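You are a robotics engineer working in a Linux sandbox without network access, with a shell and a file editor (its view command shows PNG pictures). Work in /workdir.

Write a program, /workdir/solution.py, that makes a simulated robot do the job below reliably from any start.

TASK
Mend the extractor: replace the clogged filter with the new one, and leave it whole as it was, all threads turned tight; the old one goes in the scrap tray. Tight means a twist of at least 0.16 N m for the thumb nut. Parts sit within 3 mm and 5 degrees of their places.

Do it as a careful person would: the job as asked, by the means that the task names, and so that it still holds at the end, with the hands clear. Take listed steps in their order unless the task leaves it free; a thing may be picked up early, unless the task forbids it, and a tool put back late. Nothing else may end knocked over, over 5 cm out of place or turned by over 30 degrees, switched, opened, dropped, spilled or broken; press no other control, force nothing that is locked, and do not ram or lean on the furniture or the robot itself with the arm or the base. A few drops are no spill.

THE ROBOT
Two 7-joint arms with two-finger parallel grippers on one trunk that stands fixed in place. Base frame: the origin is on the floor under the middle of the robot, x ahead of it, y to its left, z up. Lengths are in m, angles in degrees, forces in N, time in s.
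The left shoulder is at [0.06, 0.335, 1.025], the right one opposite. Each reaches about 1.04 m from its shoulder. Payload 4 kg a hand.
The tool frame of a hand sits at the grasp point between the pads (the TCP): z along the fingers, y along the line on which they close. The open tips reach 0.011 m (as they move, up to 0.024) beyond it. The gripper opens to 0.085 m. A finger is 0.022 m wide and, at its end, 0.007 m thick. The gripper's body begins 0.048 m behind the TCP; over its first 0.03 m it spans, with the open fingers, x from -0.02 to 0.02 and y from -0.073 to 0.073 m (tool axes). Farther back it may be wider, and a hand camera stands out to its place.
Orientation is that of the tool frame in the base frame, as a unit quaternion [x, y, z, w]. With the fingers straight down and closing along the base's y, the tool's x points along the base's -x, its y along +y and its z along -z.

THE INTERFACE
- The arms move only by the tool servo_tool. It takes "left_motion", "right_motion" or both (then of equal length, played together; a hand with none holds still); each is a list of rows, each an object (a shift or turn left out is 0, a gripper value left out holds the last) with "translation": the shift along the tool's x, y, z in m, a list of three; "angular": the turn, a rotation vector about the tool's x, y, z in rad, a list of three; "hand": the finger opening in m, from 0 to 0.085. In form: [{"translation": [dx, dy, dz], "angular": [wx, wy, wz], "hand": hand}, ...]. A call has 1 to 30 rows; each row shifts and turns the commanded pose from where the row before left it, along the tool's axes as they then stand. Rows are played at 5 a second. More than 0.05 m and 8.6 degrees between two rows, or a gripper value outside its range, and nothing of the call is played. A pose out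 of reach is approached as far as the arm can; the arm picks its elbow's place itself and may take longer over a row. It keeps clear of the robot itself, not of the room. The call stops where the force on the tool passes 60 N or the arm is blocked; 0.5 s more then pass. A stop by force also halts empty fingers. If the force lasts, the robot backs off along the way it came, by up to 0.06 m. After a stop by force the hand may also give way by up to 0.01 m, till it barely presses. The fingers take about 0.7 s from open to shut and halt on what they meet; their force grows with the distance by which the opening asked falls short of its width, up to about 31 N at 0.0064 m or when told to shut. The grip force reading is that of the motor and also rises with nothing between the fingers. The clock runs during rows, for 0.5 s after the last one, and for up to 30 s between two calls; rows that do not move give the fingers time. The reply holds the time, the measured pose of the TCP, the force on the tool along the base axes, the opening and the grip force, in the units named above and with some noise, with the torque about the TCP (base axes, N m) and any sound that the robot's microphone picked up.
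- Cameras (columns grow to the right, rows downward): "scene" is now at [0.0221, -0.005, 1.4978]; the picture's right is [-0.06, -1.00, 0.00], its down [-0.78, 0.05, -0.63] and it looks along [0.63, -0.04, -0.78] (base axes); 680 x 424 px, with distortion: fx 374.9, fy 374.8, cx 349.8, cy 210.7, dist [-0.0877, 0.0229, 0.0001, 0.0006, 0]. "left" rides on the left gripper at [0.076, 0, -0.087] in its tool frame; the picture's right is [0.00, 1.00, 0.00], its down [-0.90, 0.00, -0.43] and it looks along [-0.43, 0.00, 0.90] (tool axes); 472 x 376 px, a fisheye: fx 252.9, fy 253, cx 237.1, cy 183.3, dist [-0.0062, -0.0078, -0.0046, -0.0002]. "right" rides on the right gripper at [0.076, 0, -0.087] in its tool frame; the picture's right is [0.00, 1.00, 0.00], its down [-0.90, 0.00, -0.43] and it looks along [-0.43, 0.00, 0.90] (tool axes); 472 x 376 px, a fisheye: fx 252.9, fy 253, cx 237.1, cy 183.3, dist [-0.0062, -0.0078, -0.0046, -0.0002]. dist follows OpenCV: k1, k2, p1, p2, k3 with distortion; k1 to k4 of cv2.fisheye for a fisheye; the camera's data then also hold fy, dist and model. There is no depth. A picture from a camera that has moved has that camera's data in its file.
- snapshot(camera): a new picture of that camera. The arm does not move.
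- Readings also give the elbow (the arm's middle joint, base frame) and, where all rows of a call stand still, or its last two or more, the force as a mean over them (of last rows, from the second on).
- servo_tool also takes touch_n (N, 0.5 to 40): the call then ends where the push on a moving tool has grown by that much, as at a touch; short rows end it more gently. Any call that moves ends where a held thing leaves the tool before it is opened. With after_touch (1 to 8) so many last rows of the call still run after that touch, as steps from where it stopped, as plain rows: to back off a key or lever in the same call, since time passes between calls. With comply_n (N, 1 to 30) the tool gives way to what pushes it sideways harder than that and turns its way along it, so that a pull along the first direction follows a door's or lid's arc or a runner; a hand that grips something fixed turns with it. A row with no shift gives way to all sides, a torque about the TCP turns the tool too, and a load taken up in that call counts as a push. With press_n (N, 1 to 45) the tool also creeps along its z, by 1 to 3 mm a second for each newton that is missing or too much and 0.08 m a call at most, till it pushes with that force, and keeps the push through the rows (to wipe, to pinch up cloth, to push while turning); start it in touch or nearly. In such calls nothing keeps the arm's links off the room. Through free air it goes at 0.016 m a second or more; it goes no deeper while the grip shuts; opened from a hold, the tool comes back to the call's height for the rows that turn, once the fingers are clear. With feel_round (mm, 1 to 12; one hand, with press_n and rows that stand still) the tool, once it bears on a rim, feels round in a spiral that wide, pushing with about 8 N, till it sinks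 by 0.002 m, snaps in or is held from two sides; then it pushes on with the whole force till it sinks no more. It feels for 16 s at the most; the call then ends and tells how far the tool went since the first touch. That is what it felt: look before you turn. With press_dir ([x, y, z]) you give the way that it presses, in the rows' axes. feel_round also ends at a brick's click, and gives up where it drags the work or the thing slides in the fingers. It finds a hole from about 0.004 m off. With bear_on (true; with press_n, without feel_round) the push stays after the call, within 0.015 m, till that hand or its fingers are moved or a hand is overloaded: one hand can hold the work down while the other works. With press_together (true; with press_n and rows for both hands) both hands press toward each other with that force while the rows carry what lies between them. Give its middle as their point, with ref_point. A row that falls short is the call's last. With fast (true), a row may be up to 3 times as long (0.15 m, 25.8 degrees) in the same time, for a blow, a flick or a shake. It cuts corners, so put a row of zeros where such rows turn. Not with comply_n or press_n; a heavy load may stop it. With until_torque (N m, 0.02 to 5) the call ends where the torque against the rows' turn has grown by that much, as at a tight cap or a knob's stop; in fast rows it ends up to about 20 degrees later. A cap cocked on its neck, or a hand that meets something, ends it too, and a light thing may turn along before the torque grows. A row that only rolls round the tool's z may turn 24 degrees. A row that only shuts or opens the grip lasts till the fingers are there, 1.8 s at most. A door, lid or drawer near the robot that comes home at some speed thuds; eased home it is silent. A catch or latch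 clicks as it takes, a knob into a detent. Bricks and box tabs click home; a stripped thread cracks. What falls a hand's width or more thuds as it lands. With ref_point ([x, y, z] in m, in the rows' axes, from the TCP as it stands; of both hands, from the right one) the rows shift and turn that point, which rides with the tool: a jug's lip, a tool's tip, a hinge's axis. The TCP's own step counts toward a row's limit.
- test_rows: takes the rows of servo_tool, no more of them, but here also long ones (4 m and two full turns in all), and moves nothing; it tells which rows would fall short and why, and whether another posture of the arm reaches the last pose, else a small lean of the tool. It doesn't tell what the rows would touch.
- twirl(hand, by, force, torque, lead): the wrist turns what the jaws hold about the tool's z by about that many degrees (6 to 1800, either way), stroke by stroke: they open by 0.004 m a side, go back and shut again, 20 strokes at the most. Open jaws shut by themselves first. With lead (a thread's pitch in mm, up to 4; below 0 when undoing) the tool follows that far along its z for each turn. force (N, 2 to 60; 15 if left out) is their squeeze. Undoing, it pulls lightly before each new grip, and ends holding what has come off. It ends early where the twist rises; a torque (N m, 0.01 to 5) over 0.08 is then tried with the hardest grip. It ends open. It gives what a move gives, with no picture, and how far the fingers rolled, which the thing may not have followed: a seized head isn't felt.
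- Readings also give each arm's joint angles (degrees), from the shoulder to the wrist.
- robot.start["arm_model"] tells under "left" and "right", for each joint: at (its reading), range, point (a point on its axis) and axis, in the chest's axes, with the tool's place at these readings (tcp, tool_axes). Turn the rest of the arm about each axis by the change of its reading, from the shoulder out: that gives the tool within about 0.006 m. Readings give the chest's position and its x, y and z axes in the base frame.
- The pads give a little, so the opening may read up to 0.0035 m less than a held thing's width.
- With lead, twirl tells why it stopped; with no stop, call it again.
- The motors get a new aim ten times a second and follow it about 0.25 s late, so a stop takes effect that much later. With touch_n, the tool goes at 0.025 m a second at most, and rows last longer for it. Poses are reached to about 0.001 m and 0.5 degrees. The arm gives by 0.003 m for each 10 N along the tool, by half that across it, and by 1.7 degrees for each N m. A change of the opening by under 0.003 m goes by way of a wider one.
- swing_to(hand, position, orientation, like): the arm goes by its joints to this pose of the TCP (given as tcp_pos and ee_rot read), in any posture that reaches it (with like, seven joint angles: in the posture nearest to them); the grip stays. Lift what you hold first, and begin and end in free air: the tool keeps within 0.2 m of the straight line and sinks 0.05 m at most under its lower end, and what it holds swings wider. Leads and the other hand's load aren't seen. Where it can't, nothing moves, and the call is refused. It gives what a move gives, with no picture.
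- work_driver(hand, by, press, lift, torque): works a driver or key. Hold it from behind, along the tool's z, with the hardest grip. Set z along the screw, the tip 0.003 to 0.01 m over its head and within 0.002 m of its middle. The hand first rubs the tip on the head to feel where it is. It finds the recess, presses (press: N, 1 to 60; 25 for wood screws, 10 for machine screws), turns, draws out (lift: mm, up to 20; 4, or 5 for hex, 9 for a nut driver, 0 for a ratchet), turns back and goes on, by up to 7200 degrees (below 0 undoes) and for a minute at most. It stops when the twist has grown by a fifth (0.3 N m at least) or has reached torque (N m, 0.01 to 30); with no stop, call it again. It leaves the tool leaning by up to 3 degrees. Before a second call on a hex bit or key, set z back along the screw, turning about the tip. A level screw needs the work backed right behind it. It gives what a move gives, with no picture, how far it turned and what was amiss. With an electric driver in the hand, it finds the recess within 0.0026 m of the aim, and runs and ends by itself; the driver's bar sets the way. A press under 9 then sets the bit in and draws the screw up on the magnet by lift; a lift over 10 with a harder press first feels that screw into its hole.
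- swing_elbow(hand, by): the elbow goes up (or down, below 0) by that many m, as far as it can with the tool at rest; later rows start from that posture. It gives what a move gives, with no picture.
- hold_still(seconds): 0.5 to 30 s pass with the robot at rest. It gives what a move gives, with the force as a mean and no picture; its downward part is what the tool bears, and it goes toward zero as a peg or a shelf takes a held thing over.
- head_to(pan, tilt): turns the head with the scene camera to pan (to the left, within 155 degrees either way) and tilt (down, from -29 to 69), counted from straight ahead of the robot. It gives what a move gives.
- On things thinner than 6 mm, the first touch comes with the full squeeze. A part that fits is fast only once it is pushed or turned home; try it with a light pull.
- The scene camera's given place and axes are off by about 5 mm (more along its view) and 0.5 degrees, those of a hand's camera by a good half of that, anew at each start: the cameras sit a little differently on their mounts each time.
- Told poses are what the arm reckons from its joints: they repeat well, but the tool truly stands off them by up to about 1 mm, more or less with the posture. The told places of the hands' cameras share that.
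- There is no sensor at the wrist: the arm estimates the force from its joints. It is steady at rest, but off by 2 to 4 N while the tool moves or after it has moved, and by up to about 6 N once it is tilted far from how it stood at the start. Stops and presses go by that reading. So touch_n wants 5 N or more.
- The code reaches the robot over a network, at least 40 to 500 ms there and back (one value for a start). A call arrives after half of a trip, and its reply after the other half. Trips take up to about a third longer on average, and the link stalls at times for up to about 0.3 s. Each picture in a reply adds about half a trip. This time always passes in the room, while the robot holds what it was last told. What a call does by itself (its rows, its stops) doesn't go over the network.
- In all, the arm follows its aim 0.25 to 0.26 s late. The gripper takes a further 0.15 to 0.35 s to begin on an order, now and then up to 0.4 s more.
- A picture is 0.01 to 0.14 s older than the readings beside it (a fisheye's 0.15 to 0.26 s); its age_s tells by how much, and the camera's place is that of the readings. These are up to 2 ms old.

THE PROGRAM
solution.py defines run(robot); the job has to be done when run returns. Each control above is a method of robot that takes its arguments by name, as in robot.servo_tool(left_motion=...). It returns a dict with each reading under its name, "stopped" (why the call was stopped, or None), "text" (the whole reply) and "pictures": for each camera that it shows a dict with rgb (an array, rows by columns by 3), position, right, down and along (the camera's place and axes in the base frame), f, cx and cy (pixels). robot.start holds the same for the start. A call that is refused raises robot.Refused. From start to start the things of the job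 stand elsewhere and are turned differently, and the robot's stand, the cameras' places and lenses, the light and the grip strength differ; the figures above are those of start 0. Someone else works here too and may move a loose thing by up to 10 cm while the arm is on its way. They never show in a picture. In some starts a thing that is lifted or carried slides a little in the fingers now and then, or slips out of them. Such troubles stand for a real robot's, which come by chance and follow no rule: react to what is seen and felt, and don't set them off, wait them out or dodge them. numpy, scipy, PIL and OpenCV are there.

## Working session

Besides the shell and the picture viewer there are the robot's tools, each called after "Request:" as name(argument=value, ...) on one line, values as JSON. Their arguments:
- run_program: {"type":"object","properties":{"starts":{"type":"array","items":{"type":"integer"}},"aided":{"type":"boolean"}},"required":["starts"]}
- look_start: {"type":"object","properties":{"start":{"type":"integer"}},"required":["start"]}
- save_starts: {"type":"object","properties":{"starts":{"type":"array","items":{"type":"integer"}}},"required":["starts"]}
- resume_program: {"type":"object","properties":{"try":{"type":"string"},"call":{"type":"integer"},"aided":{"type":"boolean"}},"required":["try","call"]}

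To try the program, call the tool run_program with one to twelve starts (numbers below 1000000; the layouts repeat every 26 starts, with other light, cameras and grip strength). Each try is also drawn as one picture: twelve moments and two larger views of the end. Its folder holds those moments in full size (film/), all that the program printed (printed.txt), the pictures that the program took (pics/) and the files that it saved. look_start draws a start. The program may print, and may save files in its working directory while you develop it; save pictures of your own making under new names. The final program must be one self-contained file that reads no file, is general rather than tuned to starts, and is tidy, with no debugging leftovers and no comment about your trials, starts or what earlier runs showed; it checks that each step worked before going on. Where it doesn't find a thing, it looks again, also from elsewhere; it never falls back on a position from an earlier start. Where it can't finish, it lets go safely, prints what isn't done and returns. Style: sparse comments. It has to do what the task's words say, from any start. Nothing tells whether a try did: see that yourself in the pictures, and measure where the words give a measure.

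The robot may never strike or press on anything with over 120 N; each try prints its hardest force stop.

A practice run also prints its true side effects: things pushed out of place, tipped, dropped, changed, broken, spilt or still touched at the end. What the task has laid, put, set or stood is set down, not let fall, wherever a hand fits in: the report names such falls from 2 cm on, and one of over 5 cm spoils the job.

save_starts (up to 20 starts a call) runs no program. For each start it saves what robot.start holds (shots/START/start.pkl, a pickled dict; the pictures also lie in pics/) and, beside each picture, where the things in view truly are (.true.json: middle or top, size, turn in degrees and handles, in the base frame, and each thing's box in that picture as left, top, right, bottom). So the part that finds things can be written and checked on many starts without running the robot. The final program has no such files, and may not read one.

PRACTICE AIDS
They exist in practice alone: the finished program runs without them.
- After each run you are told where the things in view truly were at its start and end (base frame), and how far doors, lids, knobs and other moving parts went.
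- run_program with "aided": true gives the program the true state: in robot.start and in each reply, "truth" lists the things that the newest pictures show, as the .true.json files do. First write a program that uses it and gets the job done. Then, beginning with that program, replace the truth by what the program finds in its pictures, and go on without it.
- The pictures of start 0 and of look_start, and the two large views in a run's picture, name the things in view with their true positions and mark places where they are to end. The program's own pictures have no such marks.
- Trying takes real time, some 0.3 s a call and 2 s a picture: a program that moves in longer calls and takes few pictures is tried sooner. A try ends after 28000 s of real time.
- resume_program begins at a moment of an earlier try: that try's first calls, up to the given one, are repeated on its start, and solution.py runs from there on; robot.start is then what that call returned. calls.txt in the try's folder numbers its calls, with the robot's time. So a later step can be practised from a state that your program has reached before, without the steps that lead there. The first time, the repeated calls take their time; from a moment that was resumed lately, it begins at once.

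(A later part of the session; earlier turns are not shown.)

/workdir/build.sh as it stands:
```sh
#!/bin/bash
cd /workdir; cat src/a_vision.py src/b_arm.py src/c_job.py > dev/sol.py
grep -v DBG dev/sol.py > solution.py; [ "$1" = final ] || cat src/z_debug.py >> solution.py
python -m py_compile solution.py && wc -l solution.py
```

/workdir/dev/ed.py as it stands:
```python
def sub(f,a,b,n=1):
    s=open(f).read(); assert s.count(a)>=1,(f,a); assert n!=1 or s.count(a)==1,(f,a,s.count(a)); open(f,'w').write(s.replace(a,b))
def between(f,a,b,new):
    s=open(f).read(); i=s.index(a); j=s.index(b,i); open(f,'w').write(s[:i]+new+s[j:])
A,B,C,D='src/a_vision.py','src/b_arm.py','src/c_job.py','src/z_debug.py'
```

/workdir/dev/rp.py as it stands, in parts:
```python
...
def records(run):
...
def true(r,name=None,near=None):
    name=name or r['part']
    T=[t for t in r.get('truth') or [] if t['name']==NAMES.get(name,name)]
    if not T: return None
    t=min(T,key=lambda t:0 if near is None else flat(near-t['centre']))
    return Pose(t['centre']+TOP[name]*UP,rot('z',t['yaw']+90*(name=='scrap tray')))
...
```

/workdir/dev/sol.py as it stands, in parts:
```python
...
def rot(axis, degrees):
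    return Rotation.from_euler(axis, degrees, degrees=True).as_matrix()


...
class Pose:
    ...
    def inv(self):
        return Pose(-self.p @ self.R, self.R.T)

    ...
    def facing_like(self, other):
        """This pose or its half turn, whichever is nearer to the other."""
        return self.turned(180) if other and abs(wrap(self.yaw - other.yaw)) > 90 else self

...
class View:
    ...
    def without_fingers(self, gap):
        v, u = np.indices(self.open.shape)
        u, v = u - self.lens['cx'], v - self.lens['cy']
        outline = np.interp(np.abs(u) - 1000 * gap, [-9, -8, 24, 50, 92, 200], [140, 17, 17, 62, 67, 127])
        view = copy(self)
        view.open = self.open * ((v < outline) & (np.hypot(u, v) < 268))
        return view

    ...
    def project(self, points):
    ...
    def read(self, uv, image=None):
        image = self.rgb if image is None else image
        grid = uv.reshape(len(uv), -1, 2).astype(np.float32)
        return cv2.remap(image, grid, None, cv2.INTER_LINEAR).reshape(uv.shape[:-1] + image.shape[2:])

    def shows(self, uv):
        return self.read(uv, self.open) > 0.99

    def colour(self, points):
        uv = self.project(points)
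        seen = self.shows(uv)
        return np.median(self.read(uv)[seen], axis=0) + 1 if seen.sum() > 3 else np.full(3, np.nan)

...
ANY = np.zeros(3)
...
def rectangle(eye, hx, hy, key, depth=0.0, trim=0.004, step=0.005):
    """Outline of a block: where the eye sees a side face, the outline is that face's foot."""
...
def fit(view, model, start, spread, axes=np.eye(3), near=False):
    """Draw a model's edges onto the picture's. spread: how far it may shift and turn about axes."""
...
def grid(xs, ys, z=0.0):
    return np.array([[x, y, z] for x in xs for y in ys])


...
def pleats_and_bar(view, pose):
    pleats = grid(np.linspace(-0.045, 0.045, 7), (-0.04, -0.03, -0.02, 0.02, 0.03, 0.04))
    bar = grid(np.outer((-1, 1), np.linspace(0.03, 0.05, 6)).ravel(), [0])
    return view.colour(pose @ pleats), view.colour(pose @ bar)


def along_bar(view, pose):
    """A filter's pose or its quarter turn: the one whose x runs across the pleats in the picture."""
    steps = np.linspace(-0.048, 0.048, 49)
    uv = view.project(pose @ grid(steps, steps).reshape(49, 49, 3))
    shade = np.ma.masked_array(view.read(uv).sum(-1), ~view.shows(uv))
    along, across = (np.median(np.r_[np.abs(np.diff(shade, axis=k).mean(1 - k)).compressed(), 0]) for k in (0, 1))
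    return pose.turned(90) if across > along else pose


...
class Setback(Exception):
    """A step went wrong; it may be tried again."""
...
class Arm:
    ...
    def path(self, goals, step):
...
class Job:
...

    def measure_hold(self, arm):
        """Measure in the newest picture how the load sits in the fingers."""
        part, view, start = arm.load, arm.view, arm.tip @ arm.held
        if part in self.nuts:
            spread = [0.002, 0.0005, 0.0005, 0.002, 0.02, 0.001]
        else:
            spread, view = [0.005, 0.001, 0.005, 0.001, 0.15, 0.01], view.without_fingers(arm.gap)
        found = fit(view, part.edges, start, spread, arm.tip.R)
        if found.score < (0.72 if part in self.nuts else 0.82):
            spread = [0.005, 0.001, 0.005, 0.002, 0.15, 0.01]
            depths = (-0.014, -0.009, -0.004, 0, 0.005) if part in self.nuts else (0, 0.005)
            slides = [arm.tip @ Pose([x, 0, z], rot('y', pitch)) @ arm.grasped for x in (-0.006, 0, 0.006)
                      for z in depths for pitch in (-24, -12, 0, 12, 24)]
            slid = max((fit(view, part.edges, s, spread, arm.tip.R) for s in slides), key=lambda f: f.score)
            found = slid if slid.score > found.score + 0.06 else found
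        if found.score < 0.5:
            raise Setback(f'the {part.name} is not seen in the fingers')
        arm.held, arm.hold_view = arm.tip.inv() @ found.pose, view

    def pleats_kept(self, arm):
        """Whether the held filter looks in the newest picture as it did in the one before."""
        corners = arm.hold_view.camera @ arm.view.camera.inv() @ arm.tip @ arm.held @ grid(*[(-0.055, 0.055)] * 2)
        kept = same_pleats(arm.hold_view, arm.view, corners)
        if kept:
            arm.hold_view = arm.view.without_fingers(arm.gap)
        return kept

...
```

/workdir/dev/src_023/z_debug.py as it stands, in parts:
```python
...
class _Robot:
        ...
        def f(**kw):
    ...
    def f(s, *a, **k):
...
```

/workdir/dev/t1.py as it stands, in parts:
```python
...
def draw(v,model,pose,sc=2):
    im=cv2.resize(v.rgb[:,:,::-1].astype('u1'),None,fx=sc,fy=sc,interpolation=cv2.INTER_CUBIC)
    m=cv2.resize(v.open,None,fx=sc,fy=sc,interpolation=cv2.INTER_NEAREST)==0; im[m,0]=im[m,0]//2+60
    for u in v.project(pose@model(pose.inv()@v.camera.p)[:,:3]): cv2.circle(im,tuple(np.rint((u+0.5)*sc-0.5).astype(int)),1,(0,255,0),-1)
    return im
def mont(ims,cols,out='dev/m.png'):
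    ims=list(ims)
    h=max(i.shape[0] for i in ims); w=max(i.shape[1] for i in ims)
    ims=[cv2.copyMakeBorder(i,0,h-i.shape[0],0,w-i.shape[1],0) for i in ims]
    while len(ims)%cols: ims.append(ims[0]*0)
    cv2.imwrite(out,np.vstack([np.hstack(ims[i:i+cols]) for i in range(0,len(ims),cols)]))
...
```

View /workdir/dev/m.png

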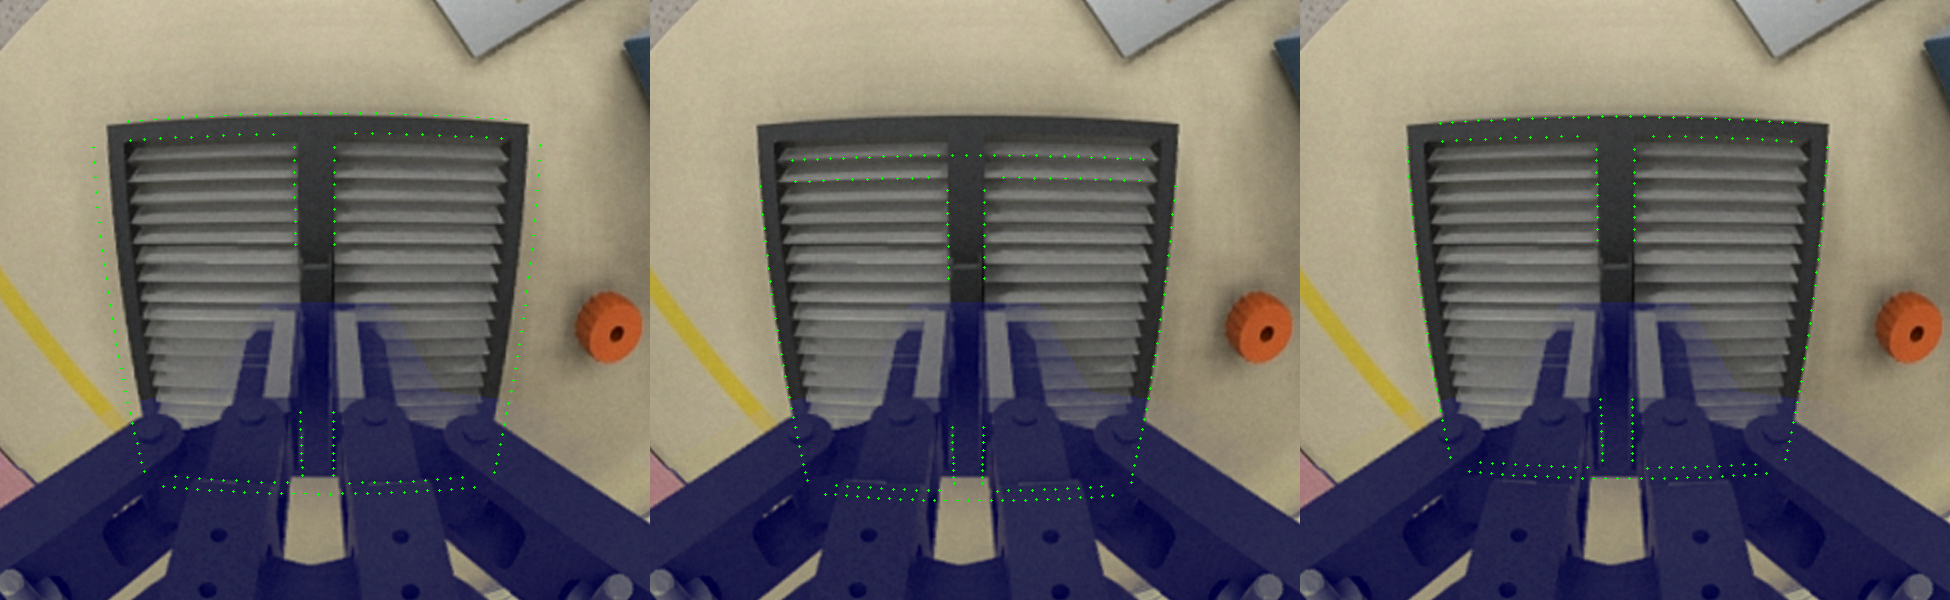

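```bash
cd /workdir && cp -r src dev/src_025 && python - <<'E'
import sys; sys.path[:0]=['dev']
from ed import *
between(C,"    def measure_hold(self, arm):","    def pleats_kept",'''    def measure_hold(self, arm):
        """Measure in the newest picture how the load sits in the fingers."""
        def worth(f):
            return f.score + (light_beyond(view, f.pose) / 350 if part is self.new else 0)

        part, view, start = arm.load, arm.view, arm.tip @ arm.held
        if part in self.nuts:
            spread = [0.002, 0.0005, 0.0005, 0.002, 0.02, 0.001]
        else:
            spread, view = [0.005, 0.001, 0.005, 0.001, 0.15, 0.01], view.without_fingers(arm.gap)
        found = fit(view, part.edges, start, spread, arm.tip.R)
        if found.score < (0.72 if part in self.nuts else 0.82) or part is self.new:
            spread = [0.005, 0.001, 0.005, 0.002, 0.15, 0.01]
            depths = (-0.014, -0.009, -0.004, 0, 0.005) if part in self.nuts else (0, 0.005, 0.009)
            slides = [arm.tip @ Pose([x, 0, z], rot('y', pitch)) @ arm.grasped for x in (-0.006, 0, 0.006)
                      for z in depths for pitch in (-24, -12, 0, 12, 24)]
            slid = max((fit(view, part.edges, s, spread, arm.tip.R) for s in slides), key=worth)
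            found = slid if worth(slid) > worth(found) + 0.06 else found
        if found.score < 0.5:
            raise Setback(f'the {part.name} is not seen in the fingers')
        arm.held, arm.hold_view = arm.tip.inv() @ found.pose, view

''')
sub(A,"def along_bar(view, pose):",'''def light_beyond(view, pose):
    """Brightness just beyond a filter's ends; it is low where a pleat was taken for the end."""
    return np.nan_to_num(view.colour(pose @ grid((-0.063, 0.063), np.linspace(-0.05, 0.05, 11))).mean())


def along_bar(view, pose):''')
E
./build.sh >/dev/null; cat > dev/t59.py <<'E'
import sys; sys.path[:0]=['dev']
from rp import *
from multiprocessing import Pool
cv2.setNumThreads(1)
def one(run):
    out=[]
    try: R=records(run)
    except Exception: return out
    for r in R:
        if 'tip' in r and r['part']=='new filter' and (Pose(*r['tip'])@Pose(*r['held'])).p[2]<0.80:
            T=true(r)
            if T is None: continue
            s=f"{run} {r['n']}"; bad=False
            v=view(r)
            for k,d in enumerate(([0,0,0],[0.006,0,0],[-0.006,0,0],[0.01,0,-0.006],[-0.009,0,-0.006])):
                j=Job(Fake); j.table=0.74; arm=j.right
                arm.tip=Pose(*r['tip']); arm.gap=r['gap']; arm.load=j.new; arm.view=v
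                held=Pose(*r['held'])
                if k: held=Pose(d)@Pose((arm.tip.inv()@T).p,held.R)
                arm.held=arm.grasped=held
                try:
                    j.measure_hold(arm); now=arm.tip@arm.held
                    e=np.linalg.norm(now.p-T.p)*1000; s+=' | %.1f L%d'%(e,light_beyond(v.without_fingers(arm.gap),now)); bad|=e>2.5
                except Setback: s+=' | none'; bad=True
            out.append((bad,s))
    return out
runs=[d[5:] for p in sys.argv[1:] for d in sorted(glob.glob('runs/'+p))]
n=0
with Pool(2) as P:
    for o in P.imap(one,runs):
        for bad,s in o:
            n+=1
            if bad or n%10==0: print('BAD' if bad else '   ',s,flush=True)
print(n)
E
time python dev/t59.py '02*' '01[5-9]*'
```

```text
BAD 023_start12 201 | 0.8 L126 | 4.7 L145 | 12.5 L132 | 0.8 L126 | 0.8 L126
BAD 023_start21 198 | 0.6 L195 | 0.6 L195 | 0.6 L195 | 0.6 L195 | 18.2 L133
BAD 023_start40 208 | 1.5 L102 | 1.5 L102 | 1.5 L102 | 4.9 L121 | 1.5 L102
BAD 023_start41 194 | 1.2 L111 | 1.2 L111 | 1.2 L111 | 4.3 L120 | 1.2 L111
BAD 023_start43 184 | 1.0 L160 | 1.0 L160 | 1.0 L160 | 4.5 L168 | 19.7 L110
BAD 024_start12 297 | 1.3 L119 | 12.2 L127 | 12.3 L127 | 1.2 L118 | 18.7 L93
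BAD 024_start12 325 | 11.9 L120 | 5.8 L142 | 11.8 L120 | 3.6 L118 | 0.4 L114
BAD 024_start12 362 | 1.1 L118 | 1.2 L118 | 1.2 L118 | 4.3 L137 | 1.1 L118
BAD 024_start12 391 | 13.2 L160 | 13.1 L160 | 12.5 L129 | 5.3 L143 | 1.7 L123
BAD 024_start12 413 | 0.8 L159 | 5.2 L173 | 0.8 L159 | 5.2 L173 | 0.8 L159
BAD 024_start12 449 | 12.0 L136 | 11.8 L137 | 11.8 L137 | 0.5 L142 | 0.6 L142
BAD 024_start12 480 | 1.6 L133 | 1.6 L133 | 1.6 L133 | 4.6 L160 | 1.6 L133
BAD 024_start12 511 | 1.0 L135 | 12.6 L135 | 12.6 L135 | 0.6 L135 | 2.2 L139
BAD 024_start12 574 | 1.0 L136 | 12.9 L164 | 1.0 L136 | 1.1 L137 | 1.0 L136
BAD 024_start12 605 | 4.9 L160 | 4.9 L160 | 1.3 L131 | 4.9 L160 | 1.3 L131
BAD 024_start12 612 | 3.6 L133 | 12.9 L133 | 12.9 L133 | 3.7 L133 | 3.6 L133
BAD 024_start12 636 | 2.5 L130 | 8.4 L155 | 2.4 L130 | 2.5 L130 | 2.1 L130
BAD 024_start12 670 | 3.9 L131 | 12.7 L132 | 12.7 L132 | 3.9 L131 | 3.9 L131
BAD 024_start12 707 | 3.0 L135 | 3.0 L136 | 3.0 L135 | 3.0 L136 | 3.0 L135
BAD 024_start12 730 | 2.2 L133 | 3.3 L136 | 3.3 L136 | 3.3 L135 | 1.1 L134
BAD 024_start12 757 | 4.4 L129 | 4.3 L163 | 0.9 L132 | 0.8 L132 | 0.9 L132
BAD 024_start12 802 | 12.6 L126 | 12.5 L126 | 12.5 L126 | 5.0 L155 | 12.7 L84
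BAD 024_start2 246 | 1.0 L158 | 4.3 L167 | 1.0 L158 | 4.3 L167 | 1.0 L158
BAD 024_start2 333 | 1.1 L126 | 7.6 L140 | 1.1 L126 | 7.6 L140 | 1.1 L126
BAD 024_start2 354 | 1.1 L108 | 4.8 L141 | 1.1 L108 | 4.8 L141 | 1.1 L108
BAD 024_start2 435 | 11.0 L122 | 1.0 L116 | 1.0 L116 | 1.1 L116 | 1.0 L116
    024_start2 498 | 0.8 L164 | 0.8 L164 | 0.8 L164 | 0.8 L164 | 0.8 L164
BAD 024_start2 567 | 0.9 L135 | 5.0 L138 | 7.2 L139 | 0.8 L135 | 0.9 L135
BAD 024_start46 272 | 0.7 L156 | 0.8 L156 | 0.8 L156 | 0.7 L156 | 11.7 L62
BAD 024_start46 363 | 5.0 L162 | 4.9 L162 | 1.1 L135 | 5.0 L162 | 1.0 L135
BAD 024_start46 384 | 0.8 L129 | 7.6 L164 | 0.8 L129 | 7.6 L164 | 0.8 L129
BAD 024_start9 289 | 1.1 L91 | 11.7 L90 | 11.7 L90 | 1.1 L91 | 1.1 L91
BAD 024_start9 365 | 1.6 L147 | 1.6 L147 | 1.6 L147 | 4.0 L159 | 1.6 L147
BAD 024_start9 403 | 12.4 L145 | 1.5 L151 | 1.5 L151 | 3.9 L158 | 1.5 L151
BAD 024_start9 443 | 1.0 L139 | 1.0 L139 | 1.0 L139 | 4.5 L152 | 1.0 L139
BAD 024_start9 519 | 1.3 L145 | 1.3 L145 | 1.3 L145 | 4.5 L156 | 1.3 L145
BAD 024_start9 555 | 11.5 L147 | 0.3 L150 | 0.3 L150 | 0.3 L150 | 0.3 L150
BAD 024_start9 575 | 1.3 L144 | 1.2 L145 | 1.2 L145 | 4.1 L158 | 1.2 L145
BAD 024_start9 600 | 0.5 L136 | 0.6 L136 | 0.5 L136 | 4.9 L156 | 0.5 L136
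BAD 024_start9 653 | 12.3 L147 | 0.7 L150 | 0.7 L150 | 0.8 L150 | 0.8 L150
BAD 024_start9 704 | 1.3 L145 | 1.3 L145 | 1.3 L145 | 4.0 L157 | 1.3 L145
BAD 025_start19 306 | 1.3 L147 | 1.2 L147 | 1.2 L147 | 5.1 L170 | 1.2 L147
BAD 025_start19 334 | 1.0 L149 | 4.8 L170 | 1.1 L149 | 1.1 L149 | 1.0 L149
BAD 025_start19 418 | 1.0 L136 | 1.0 L136 | 7.4 L133 | 0.8 L135 | 1.0 L136
BAD 025_start19 455 | 12.9 L147 | 1.2 L148 | 1.2 L148 | 1.1 L148 | 1.2 L148
BAD 025_start19 491 | 1.0 L146 | 1.0 L146 | 1.0 L146 | 4.4 L165 | 1.1 L146
BAD 025_start19 549 | 1.2 L151 | 1.2 L151 | 1.2 L151 | 4.6 L170 | 1.2 L151
    025_start22 275 | 1.7 L160 | 1.7 L160 | 1.7 L160 | 1.7 L160 | 1.7 L160
    025_start22 536 | 1.6 L154 | 1.7 L154 | 1.7 L154 | 1.6 L154 | 1.6 L154
BAD 025_start7 263 | 0.5 L149 | 0.5 L149 | 0.5 L149 | 5.0 L149 | 0.6 L149
BAD 025_start7 376 | 0.4 L161 | 10.9 L160 | 10.9 L160 | 0.5 L161 | 0.4 L161
BAD 015_start12 229 | 0.9 L159 | 0.9 L159 | 0.9 L159 | 4.4 L168 | 0.9 L159
BAD 015_start14 184 | 0.6 L98 | 4.9 L121 | 11.6 L93 | 0.6 L98 | 0.7 L99
BAD 015_start14 191 | 0.7 L154 | 0.6 L154 | 0.6 L154 | 0.6 L154 | 12.3 L71
BAD 015_start17 189 | 0.9 L157 | 0.9 L157 | 0.9 L157 | 0.9 L157 | 11.3 L69
BAD 015_start19 204 | 1.6 L118 | 12.2 L120 | 1.6 L118 | 1.5 L118 | 1.6 L118
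BAD 015_start21 189 | 0.8 L193 | 0.8 L193 | 0.8 L193 | 0.8 L193 | 11.2 L97
BAD 015_start23 217 | 1.2 L136 | 6.2 L142 | 6.2 L142 | 1.2 L137 | 6.2 L142
122
real	1m37.741s
user	3m9.825s
sys	0m1.324s
```

```bash
cd /workdir && cat > dev/t58.py <<'E'
import sys; sys.path[:0]=['dev']
from rp import *
ims=[]
for a in sys.argv[1:]:
    run,n=a.split(':')
    r=[r for r in records(run) if r['n']==int(n) and 'tip' in r][0]
    j=Job(Fake); j.table=0.74; arm=j.right
    arm.tip=Pose(*r['tip']); arm.held=arm.grasped=Pose(*r['held']); arm.gap=r['gap']; arm.load=j.new; arm.view=view(r)
    before=arm.tip@arm.held
    j.measure_hold(arm); now=arm.tip@arm.held
    T=true(r).facing_like(now)
    print(a,'before',np.round((before.p-T.p)@arm.tip.R*1000,1),before.tilt,'now',np.round((now.p-T.p)@arm.tip.R*1000,1),now.tilt,[t['tilt'] for t in r['truth'] if t['name']=='new filter'])
    v=arm.view.without_fingers(arm.gap)
    for P in (before,now,T):
        f=fit(v,j.new.edges,P,[0.005,0.001,0.005,0.001,0.15,0.01],arm.tip.R); print('   %.2f %.2f'%(f.score,f.seen),np.round((f.pose.p-T.p)@arm.tip.R*1000,1),'%.1f'%f.pose.tilt)
    ims+=[draw(v,j.new.edges,P,2)[120:620,170:780] for P in (before,now,T)]
mont(ims,3)
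E
python dev/t58.py 024_start9:403 024_start12:391 025_start19:455; grep -h '#403 \|#391 ' runs/024_start9/log.txt runs/024_start12/log.txt | grep hold
```

```text
024_start9:403 before [-11.8  -0.2  10.7] 0.1598233374798023 now [-3.4 -0.1 12. ] 0.20282848612573484 [0]
   0.59 0.55 [-10.5  -0.1  10.7] 0.8
   0.78 0.57 [-3.3 -0.1 11.9] 0.1
   0.89 0.56 [-1.4 -0.2  0.5] 0.6
024_start12:391 before [ 4.8 -0.9  1.6] 0.16167714551772455 now [ 3.  -0.8 12.8] 0.2101580547801981 [0]
   0.63 0.56 [ 4.9 -0.9  1.7] 0.5
   0.66 0.57 [ 3.  -0.8 12.9] 0.4
   0.66 0.54 [ 0.2  0.3 -1.6] 0.6
025_start19:455 before [-11.4   0.1  10.8] 0.027241204388568266 now [-3.4 -0.1 12.5] 0.9218804971423382 [1]
   0.64 0.54 [-11.4  -0.   10.9] 0.0
   0.77 0.56 [-3.3 -0.1 12.4] 0.9
   0.83 0.55 [-0.9 -0.4  0.7] 0.2
 900.1 #403   hold new filter change [-4.5, 0.0, -0.6] [-0.0, -0.1, 0.1] 0.82 31 [755.8, -314.8, 786.9] y89.8 t0.3 ERR [-0.2, -14.8, -12.1] true yaw 90.0 tilt 0
 831.0 #391   hold new filter change [0.2, 0.0, 0.2] [-0.0, -0.7, 0.1] 0.68 31 [449.1, -145.9, 782.0] y90.3 t0.5 ERR [-0.9, 5.1, -1.0] true yaw -90.0 tilt 0
```

View /workdir/dev/m.png

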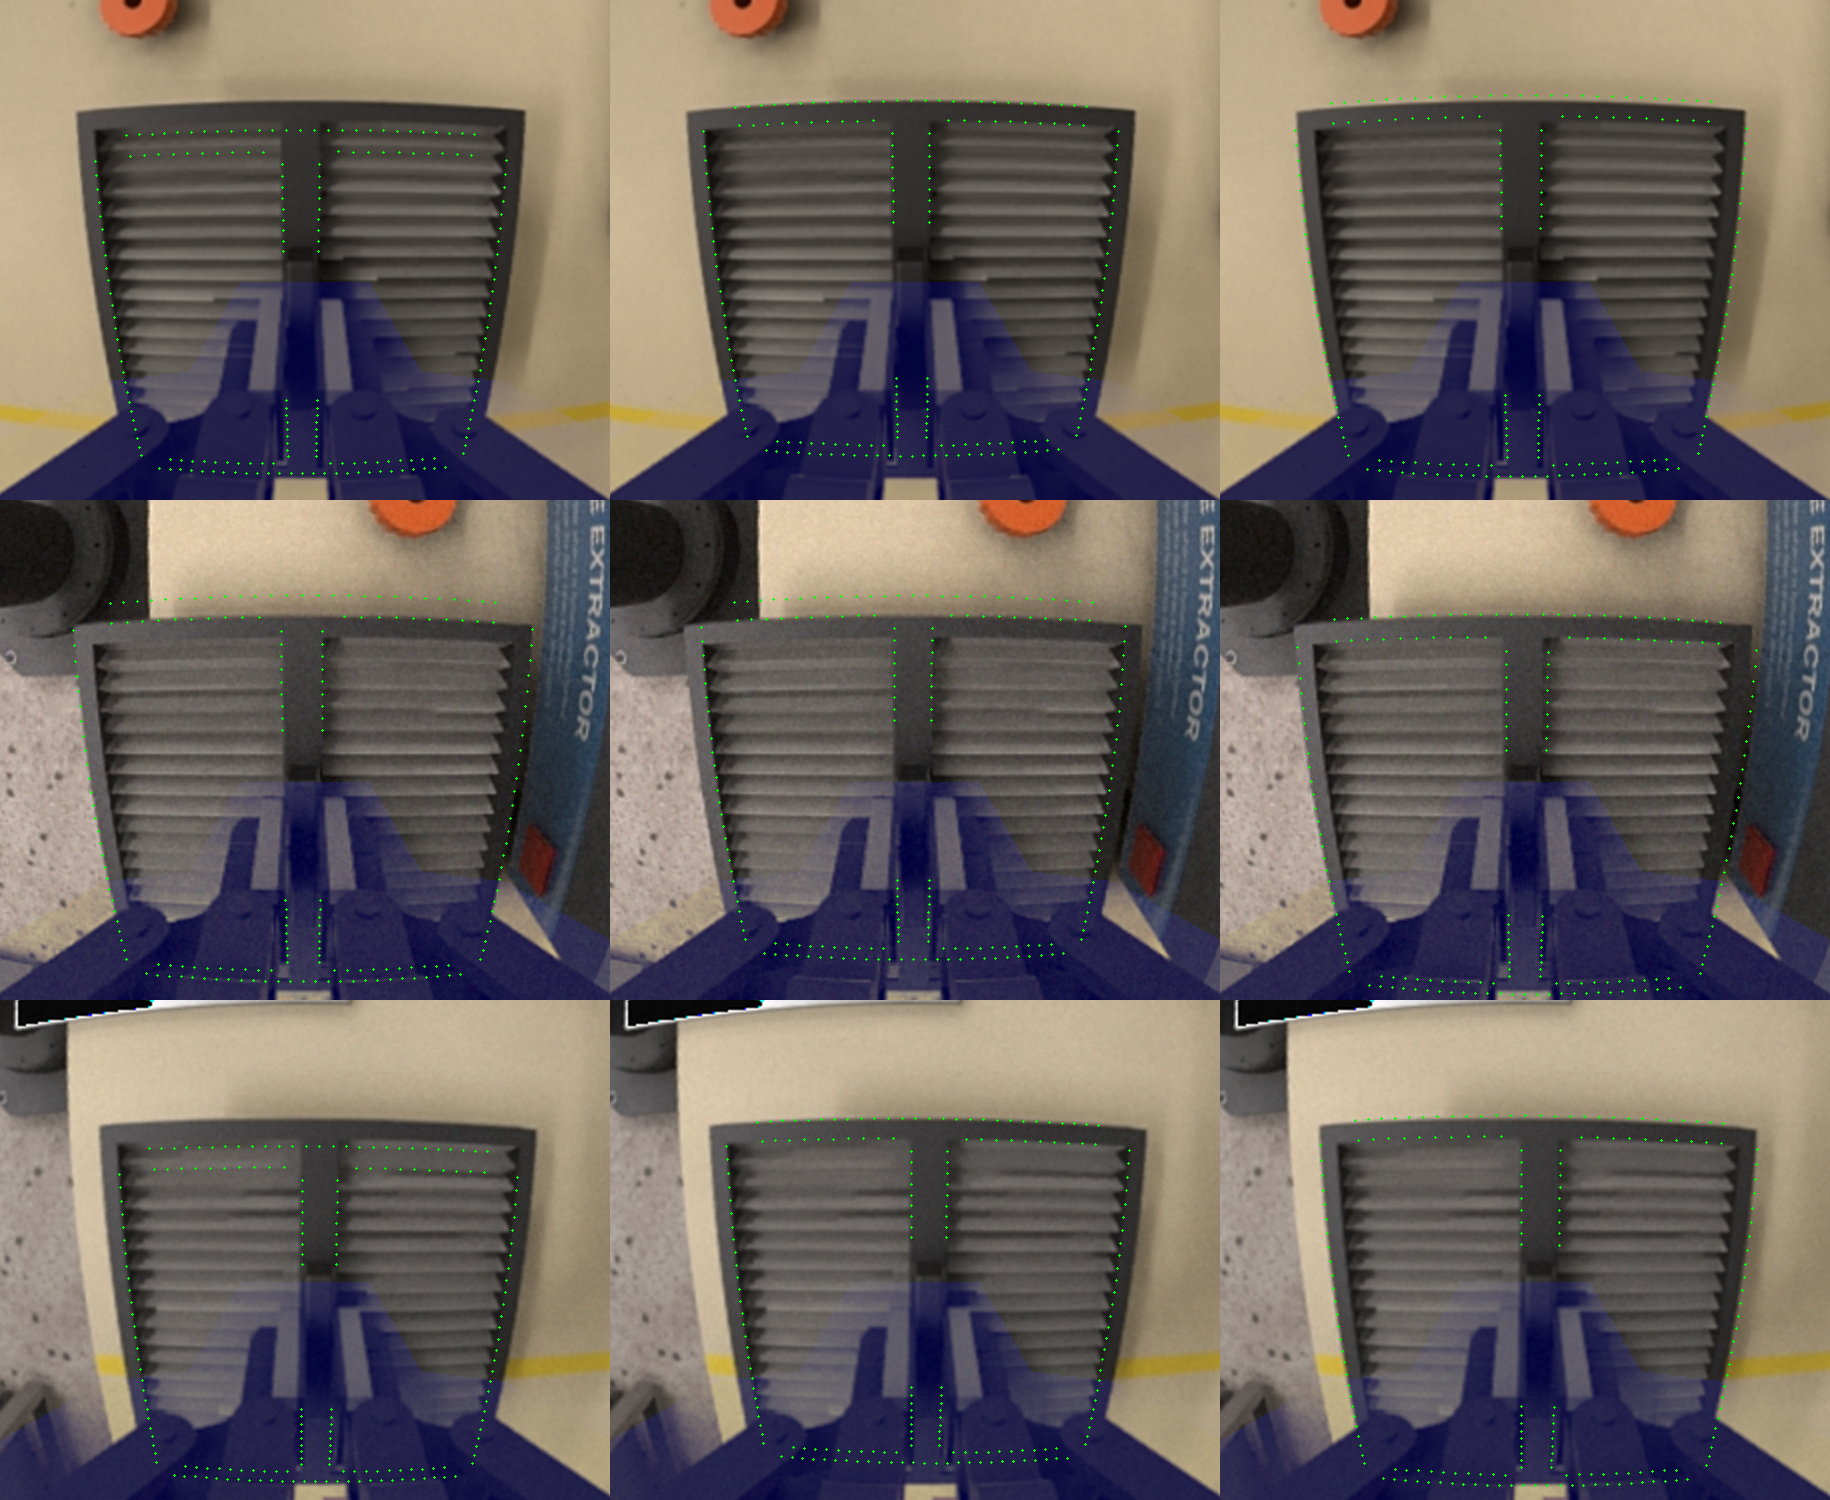

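```bash
cd /workdir && python - <<'E'
import sys; sys.path[:0]=['dev']
from ed import *
between(A,"def light_beyond(view, pose):","def along_bar",'''def frame_contrast(view, pose):
    """How clearly a dark filter's frame stands out against what lies round it, from 0 to 1."""
    eye = pose.inv() @ view.camera.p
    on, beyond = (view.project(pose @ rectangle(eye, half, half, ANY, depth, half - 0.05)[:, :3])
                  for half, depth in ((0.0565, 0.0), (0.0615, 0.012)))
    seen = view.shows(on) & view.shows(beyond)
    return np.clip((view.read(beyond) - view.read(on)).mean(-1) / 60, 0, 1) @ seen / max(seen.sum(), 1)


''')
sub(C,"return f.score + (light_beyond(view, f.pose) / 350 if part is self.new else 0)","return f.score + (frame_contrast(view, f.pose) if part is self.new else 0)")
s=open('dev/t59.py').read()
s=s.replace("' | %.1f L%d'%(e,light_beyond(","' | %.1f c%.2f'%(e,frame_contrast(")
s=s.replace("arm.held=arm.grasped=held","arm.held=held; arm.grasped=held if k or np.linalg.norm((arm.tip@held).p-T.p)<0.011 else Pose((arm.tip.inv()@T).p,held.R)")
open('dev/t59.py','w').write(s)
E
./build.sh >/dev/null; time python dev/t59.py '02*' '01[5-9]*'
```

```text
BAD 023_start21 198 | 0.6 c1.00 | 0.6 c1.00 | 0.6 c1.00 | 0.6 c1.00 | 11.4 c0.55
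BAD 023_start40 208 | 1.5 c0.93 | 1.5 c0.93 | 1.5 c0.93 | 4.9 c0.71 | 1.5 c0.93
BAD 023_start41 194 | 1.2 c0.95 | 1.2 c0.95 | 1.2 c0.95 | 2.8 c0.82 | 1.2 c0.95
BAD 023_start43 184 | 1.0 c1.00 | 1.0 c1.00 | 1.0 c1.00 | 4.5 c0.65 | 2.8 c1.00
BAD 024_start12 297 | 0.4 c0.64 | 12.3 c0.60 | 12.3 c0.60 | 1.2 c0.64 | 1.2 c0.64
BAD 024_start12 325 | 0.5 c0.63 | 3.5 c0.69 | 3.5 c0.69 | 3.6 c0.69 | 0.4 c0.63
BAD 024_start12 362 | 1.1 c0.68 | 1.2 c0.68 | 1.2 c0.68 | 3.1 c0.66 | 1.1 c0.68
BAD 024_start12 413 | 0.8 c0.63 | 0.8 c0.63 | 0.8 c0.63 | none | 0.8 c0.63
BAD 024_start12 480 | 1.6 c0.66 | 1.6 c0.66 | 1.6 c0.66 | 3.2 c0.67 | 1.6 c0.66
BAD 024_start12 605 | 1.3 c0.65 | 1.3 c0.65 | 1.3 c0.65 | none | 1.3 c0.65
BAD 024_start12 612 | 3.6 c0.71 | 3.6 c0.71 | 3.5 c0.72 | 3.7 c0.71 | 3.6 c0.71
BAD 024_start12 636 | 2.5 c0.70 | 2.3 c0.71 | 2.3 c0.71 | 2.5 c0.70 | 2.1 c0.71
BAD 024_start12 670 | 3.9 c0.71 | 3.9 c0.71 | 3.9 c0.71 | 3.9 c0.71 | 3.9 c0.71
BAD 024_start12 707 | 3.0 c0.66 | 3.0 c0.66 | 3.0 c0.66 | 3.0 c0.66 | 3.0 c0.66
BAD 024_start12 730 | 2.2 c0.66 | 2.1 c0.66 | 2.1 c0.66 | 3.3 c0.59 | 1.1 c0.64
BAD 024_start12 757 | 4.4 c0.62 | 0.9 c0.63 | 0.9 c0.63 | 0.8 c0.63 | 0.9 c0.63
BAD 024_start12 802 | 1.7 c0.67 | 12.5 c0.61 | 12.5 c0.61 | 3.7 c0.63 | 0.9 c0.70
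BAD 024_start2 246 | 1.0 c1.00 | 1.0 c1.00 | 1.0 c1.00 | 4.3 c0.66 | 1.0 c1.00
BAD 024_start2 354 | 1.1 c0.75 | 4.8 c0.77 | 1.1 c0.75 | 4.8 c0.77 | 1.1 c0.75
    024_start2 498 | 0.8 c0.83 | 0.8 c0.83 | 0.8 c0.83 | 0.8 c0.83 | 0.8 c0.83
BAD 024_start2 567 | 7.2 c0.77 | 7.2 c0.77 | 7.2 c0.77 | 0.8 c0.62 | 0.9 c0.62
BAD 024_start46 272 | 0.7 c1.00 | 0.8 c1.00 | 0.8 c1.00 | 0.7 c1.00 | 11.7 c0.55
    024_start9 289 | 1.1 c0.88 | 1.1 c0.88 | 1.1 c0.88 | 1.1 c0.88 | 1.1 c0.88
BAD 024_start9 443 | 1.0 c0.95 | 1.0 c0.95 | 1.0 c0.95 | 4.5 c0.66 | 1.0 c0.95
BAD 024_start9 519 | 1.3 c0.96 | 1.3 c0.96 | 1.3 c0.96 | 4.5 c0.68 | 1.3 c0.96
BAD 024_start9 600 | 0.5 c0.97 | 0.6 c0.97 | 0.5 c0.97 | 4.9 c0.69 | 0.5 c0.97
BAD 025_start19 306 | 1.3 c0.99 | 1.2 c0.99 | 1.2 c0.99 | 3.9 c0.84 | 1.2 c0.99
    025_start19 334 | 1.0 c0.96 | 1.1 c0.96 | 1.1 c0.96 | 1.1 c0.96 | 1.0 c0.97
BAD 025_start19 418 | 1.0 c0.59 | 1.1 c0.60 | 7.4 c0.64 | 0.8 c0.61 | 1.0 c0.60
BAD 025_start19 491 | 1.0 c0.97 | 1.0 c0.97 | 1.0 c0.97 | 4.4 c0.72 | 1.1 c0.97
    025_start22 275 | 1.7 c0.93 | 1.7 c0.93 | 1.7 c0.93 | 1.7 c0.93 | 1.7 c0.93
    025_start22 536 | 1.6 c0.93 | 1.7 c0.93 | 1.7 c0.93 | 1.6 c0.93 | 1.6 c0.93
BAD 025_start7 263 | 11.7 c0.65 | 11.7 c0.65 | 11.8 c0.65 | 3.4 c0.61 | 0.6 c0.52
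BAD 015_start12 229 | 0.9 c1.00 | 0.9 c1.00 | 0.9 c1.00 | 4.4 c0.72 | 0.9 c1.00
    015_start14 184 | 0.6 c0.82 | 0.6 c0.82 | 0.7 c0.82 | 0.6 c0.82 | 0.7 c0.82
BAD 015_start17 189 | 0.9 c1.00 | 0.9 c1.00 | 0.9 c1.00 | 0.9 c1.00 | 11.3 c0.58
BAD 015_start21 189 | 0.8 c1.00 | 0.8 c1.00 | 0.8 c1.00 | 0.8 c1.00 | 3.2 c0.98
BAD 015_start23 217 | 6.3 c0.80 | 6.2 c0.80 | 6.2 c0.80 | 1.2 c0.57 | 6.2 c0.80
122
real	1m39.300s
user	3m14.200s
sys	0m1.239s
```

```bash
cd /workdir && python dev/t58.py 024_start2:567 025_start7:263 015_start23:217; python - <<'E'
import cv2
im=cv2.imread('/workdir/dev/m.png'); cv2.imwrite('/workdir/dev/m.png',cv2.resize(im,None,fx=0.7,fy=0.7,interpolation=cv2.INTER_AREA))
E
```

```text
024_start2:567 before [ 0.5  0.4 -2.4] 0.1949512223671306 now [-1.7  3.2  6.2] 1.7538290737338391 [2]
   0.69 0.55 [-0.7  0.5 -0.3] 1.4
   0.70 0.56 [-1.6  3.2  6.3] 1.8
   0.69 0.55 [-0.7  0.5 -0.4] 1.3
025_start7:263 before [ 0.1 -0.  -0.2] 0.007948146647415019 now [-1.4  0.3 11.6] 1.9573002416075511 [2]
   0.68 0.56 [0.1 0.3 0.4] 2.5
   0.67 0.58 [-1.4  0.3 11.7] 1.9
   0.67 0.56 [0.1 0.3 0.4] 2.4
015_start23:217 before [-0.6  0.2 -0.8] 0.11158127604516069 now [-1.9  2.9  5.2] 0.21373975611066637 [0]
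   0.67 0.54 [-0.7  0.1 -1. ] 0.2
   0.69 0.55 [-1.9  3.   5.2] 0.1
   0.67 0.54 [-0.6  0.  -0.9] 0.1
```

View /workdir/dev/m.png

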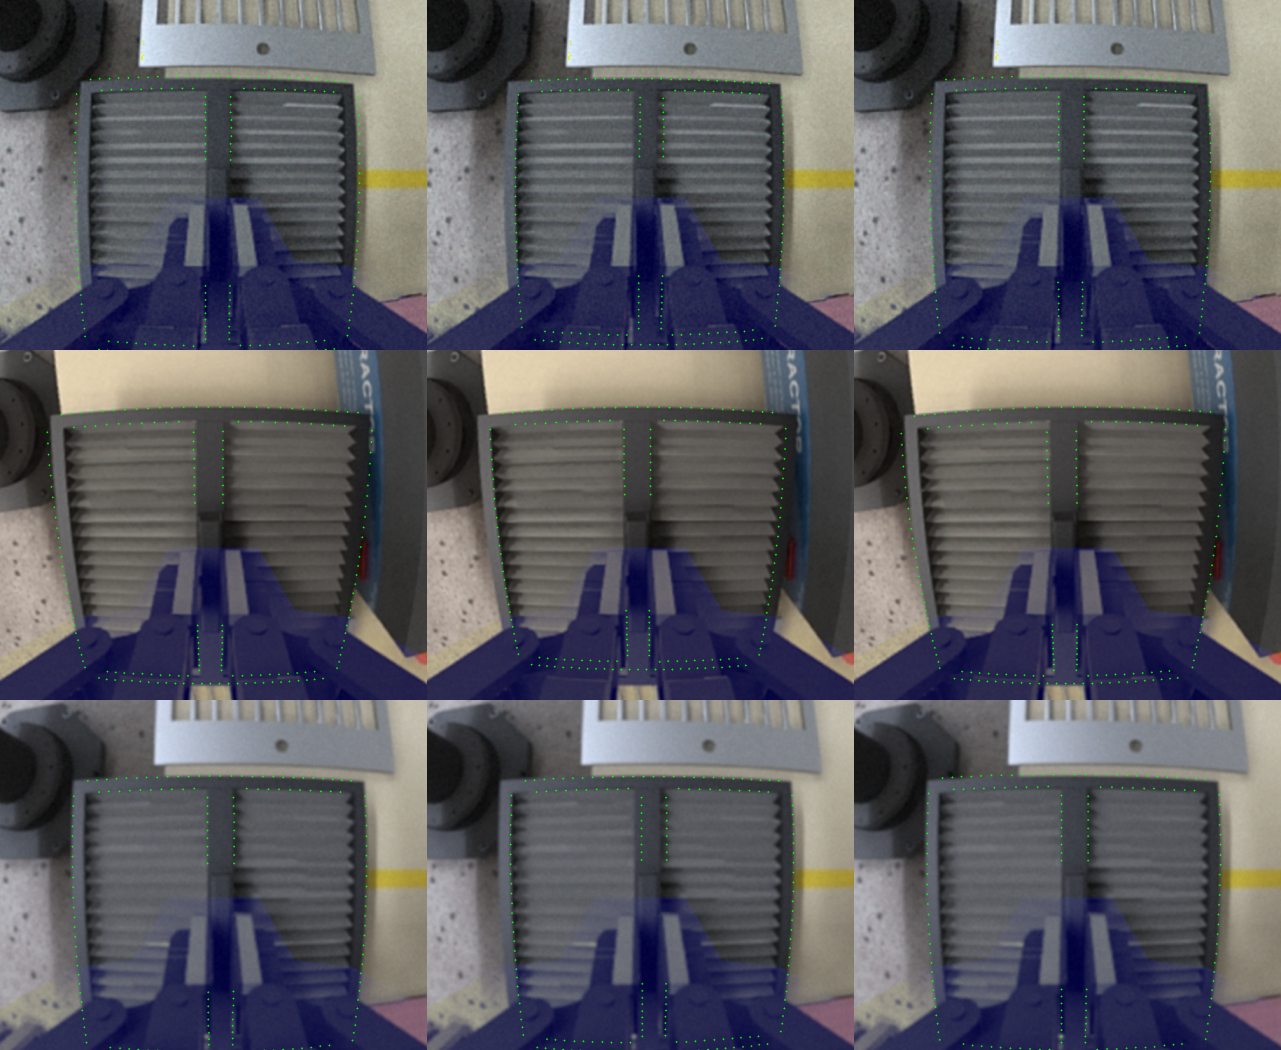

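```bash
cd /workdir && python - <<'E'
import sys; sys.path[:0]=['dev']
from ed import *
between(A,"def frame_contrast(view, pose):","def along_bar",'''def frame_contrast(view, pose):
    """How much of a dark filter's outline has the light bench just beyond it, from 0 to 1."""
    eye = pose.inv() @ view.camera.p
    on, beyond = (view.project(pose @ rectangle(eye, half, half, ANY, depth, half - 0.05)[:, :3])
                  for half, depth in ((0.0565, 0.0), (0.0615, 0.012)))
    seen = view.shows(on) & view.shows(beyond)
    dark = np.fmax(view.read(on).mean(-1), pleats_and_bar(view, pose)[0].mean())
    return np.clip((view.read(beyond).mean(-1) - dark) / 30, 0, 1) @ seen / max(seen.sum(), 1)


''')
E
./build.sh >/dev/null; time python dev/t59.py '02*' '01[5-9]*'
```

```text
BAD 023_start21 198 | 0.6 c1.00 | 0.6 c1.00 | 0.6 c1.00 | 0.6 c1.00 | 11.4 c0.54
BAD 023_start40 208 | 1.5 c1.00 | 1.5 c1.00 | 1.5 c1.00 | 4.9 c0.84 | 1.5 c1.00
BAD 023_start41 194 | 1.2 c1.00 | 1.2 c1.00 | 1.2 c1.00 | 2.8 c0.84 | 1.2 c1.00
BAD 023_start43 184 | 1.0 c0.99 | 1.0 c0.99 | 1.0 c0.99 | 4.5 c0.72 | 2.2 c0.80
BAD 024_start12 325 | 0.5 c0.59 | 3.5 c0.61 | 3.5 c0.61 | 3.6 c0.61 | 0.4 c0.59
BAD 024_start12 362 | 1.1 c0.60 | 1.2 c0.60 | 1.2 c0.60 | 4.3 c0.58 | 1.1 c0.60
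BAD 024_start12 391 | 1.2 c0.59 | 1.2 c0.59 | 1.7 c0.58 | 5.3 c0.58 | 1.7 c0.58
BAD 024_start12 413 | 0.8 c0.61 | 0.8 c0.61 | 0.8 c0.61 | 5.2 c0.50 | 0.8 c0.61
BAD 024_start12 605 | 1.3 c0.65 | 1.3 c0.65 | 1.3 c0.65 | 4.9 c0.58 | 1.3 c0.65
BAD 024_start12 612 | 3.6 c0.64 | 3.6 c0.64 | 3.5 c0.64 | 3.7 c0.64 | 3.6 c0.64
BAD 024_start12 636 | 2.5 c0.62 | 2.3 c0.63 | 2.3 c0.63 | 2.5 c0.62 | 2.1 c0.63
BAD 024_start12 670 | 3.9 c0.62 | 3.9 c0.62 | 3.9 c0.62 | 3.9 c0.61 | 3.9 c0.62
BAD 024_start12 707 | 3.0 c0.59 | 3.0 c0.59 | 3.0 c0.59 | 3.0 c0.59 | 3.0 c0.59
BAD 024_start12 730 | 2.2 c0.61 | 2.1 c0.61 | 2.1 c0.61 | 3.3 c0.57 | 1.1 c0.61
BAD 024_start12 757 | 4.4 c0.57 | 0.9 c0.60 | 0.9 c0.60 | 0.8 c0.60 | 0.9 c0.60
BAD 024_start12 802 | 1.7 c0.66 | 0.9 c0.67 | 0.8 c0.67 | 5.0 c0.59 | 0.9 c0.67
BAD 024_start2 246 | 1.0 c1.00 | 1.0 c1.00 | 1.0 c1.00 | 4.3 c0.72 | 1.0 c1.00
BAD 024_start2 354 | 4.9 c0.74 | 4.8 c0.74 | 1.0 c0.47 | 4.9 c0.74 | 1.1 c0.47
    024_start2 498 | 0.8 c0.67 | 0.8 c0.67 | 0.8 c0.67 | 0.8 c0.67 | 0.8 c0.67
BAD 024_start46 272 | 0.7 c1.00 | 0.8 c1.00 | 0.8 c1.00 | 0.7 c1.00 | 11.7 c0.53
BAD 024_start46 363 | 1.0 c0.90 | 4.9 c0.88 | 1.0 c0.90 | 1.0 c0.90 | 1.0 c0.90
    024_start9 289 | 1.1 c0.99 | 1.1 c0.99 | 1.1 c0.99 | 1.1 c0.99 | 1.1 c0.99
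BAD 024_start9 365 | 1.6 c0.87 | 1.6 c0.87 | 1.6 c0.87 | 4.0 c0.71 | 1.6 c0.87
BAD 024_start9 403 | 1.5 c0.93 | 1.5 c0.93 | 1.5 c0.93 | 3.9 c0.69 | 1.5 c0.93
BAD 024_start9 443 | 1.0 c0.85 | 1.0 c0.85 | 1.0 c0.85 | 4.5 c0.72 | 1.1 c0.85
BAD 024_start9 519 | 1.3 c0.85 | 1.3 c0.86 | 1.3 c0.85 | 4.5 c0.75 | 1.3 c0.85
BAD 024_start9 575 | 1.3 c0.86 | 1.2 c0.86 | 1.2 c0.86 | 4.1 c0.69 | 1.2 c0.86
BAD 024_start9 600 | 0.5 c0.85 | 0.6 c0.85 | 0.5 c0.85 | 4.9 c0.71 | 0.5 c0.85
BAD 024_start9 704 | 1.3 c0.85 | 1.4 c0.85 | 1.4 c0.85 | 4.0 c0.75 | 1.4 c0.85
BAD 025_start19 278 | 4.7 c0.96 | 0.8 c0.78 | 0.8 c0.78 | 0.7 c0.78 | 0.8 c0.78
BAD 025_start19 306 | 1.3 c0.86 | 1.2 c0.86 | 1.2 c0.86 | 3.9 c0.95 | 1.2 c0.86
    025_start19 334 | 1.0 c0.74 | 1.1 c0.74 | 1.1 c0.74 | 1.1 c0.74 | 1.0 c0.75
BAD 025_start19 374 | 0.9 c0.76 | 0.9 c0.76 | 0.9 c0.76 | 5.0 c0.95 | 0.9 c0.76
BAD 025_start19 491 | 1.0 c0.76 | 1.0 c0.76 | 1.0 c0.76 | 4.4 c0.70 | 1.0 c0.76
BAD 025_start19 549 | 1.2 c0.79 | 1.2 c0.80 | 1.2 c0.80 | 6.4 c0.85 | 1.2 c0.80
    025_start22 275 | 1.7 c0.75 | 1.7 c0.75 | 1.7 c0.75 | 1.7 c0.75 | 1.7 c0.75
    025_start22 536 | 1.6 c0.81 | 1.6 c0.81 | 1.7 c0.80 | 1.6 c0.80 | 1.6 c0.81
BAD 025_start7 263 | 0.5 c0.45 | 2.7 c0.55 | 0.5 c0.45 | 5.0 c0.47 | 3.0 c0.55
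BAD 015_start12 229 | 0.9 c0.96 | 0.8 c0.97 | 0.8 c0.97 | 4.4 c0.81 | 0.8 c0.96
    015_start14 184 | 0.6 c0.93 | 0.6 c0.93 | 0.7 c0.93 | 0.6 c0.93 | 0.7 c0.93
BAD 015_start14 191 | 0.7 c0.72 | 0.6 c0.72 | 0.6 c0.72 | 0.6 c0.71 | 2.5 c0.81
BAD 015_start17 189 | 0.9 c1.00 | 0.9 c1.00 | 0.9 c1.00 | 0.9 c1.00 | 11.3 c0.53
BAD 015_start21 189 | 0.8 c1.00 | 0.8 c1.00 | 0.8 c1.00 | 0.8 c1.00 | 3.2 c0.91
BAD 015_start23 217 | 6.3 c0.52 | 6.2 c0.52 | 6.2 c0.52 | 1.2 c0.42 | 6.2 c0.52
122
real	1m47.248s
user	3m30.179s
sys	0m1.077s
```

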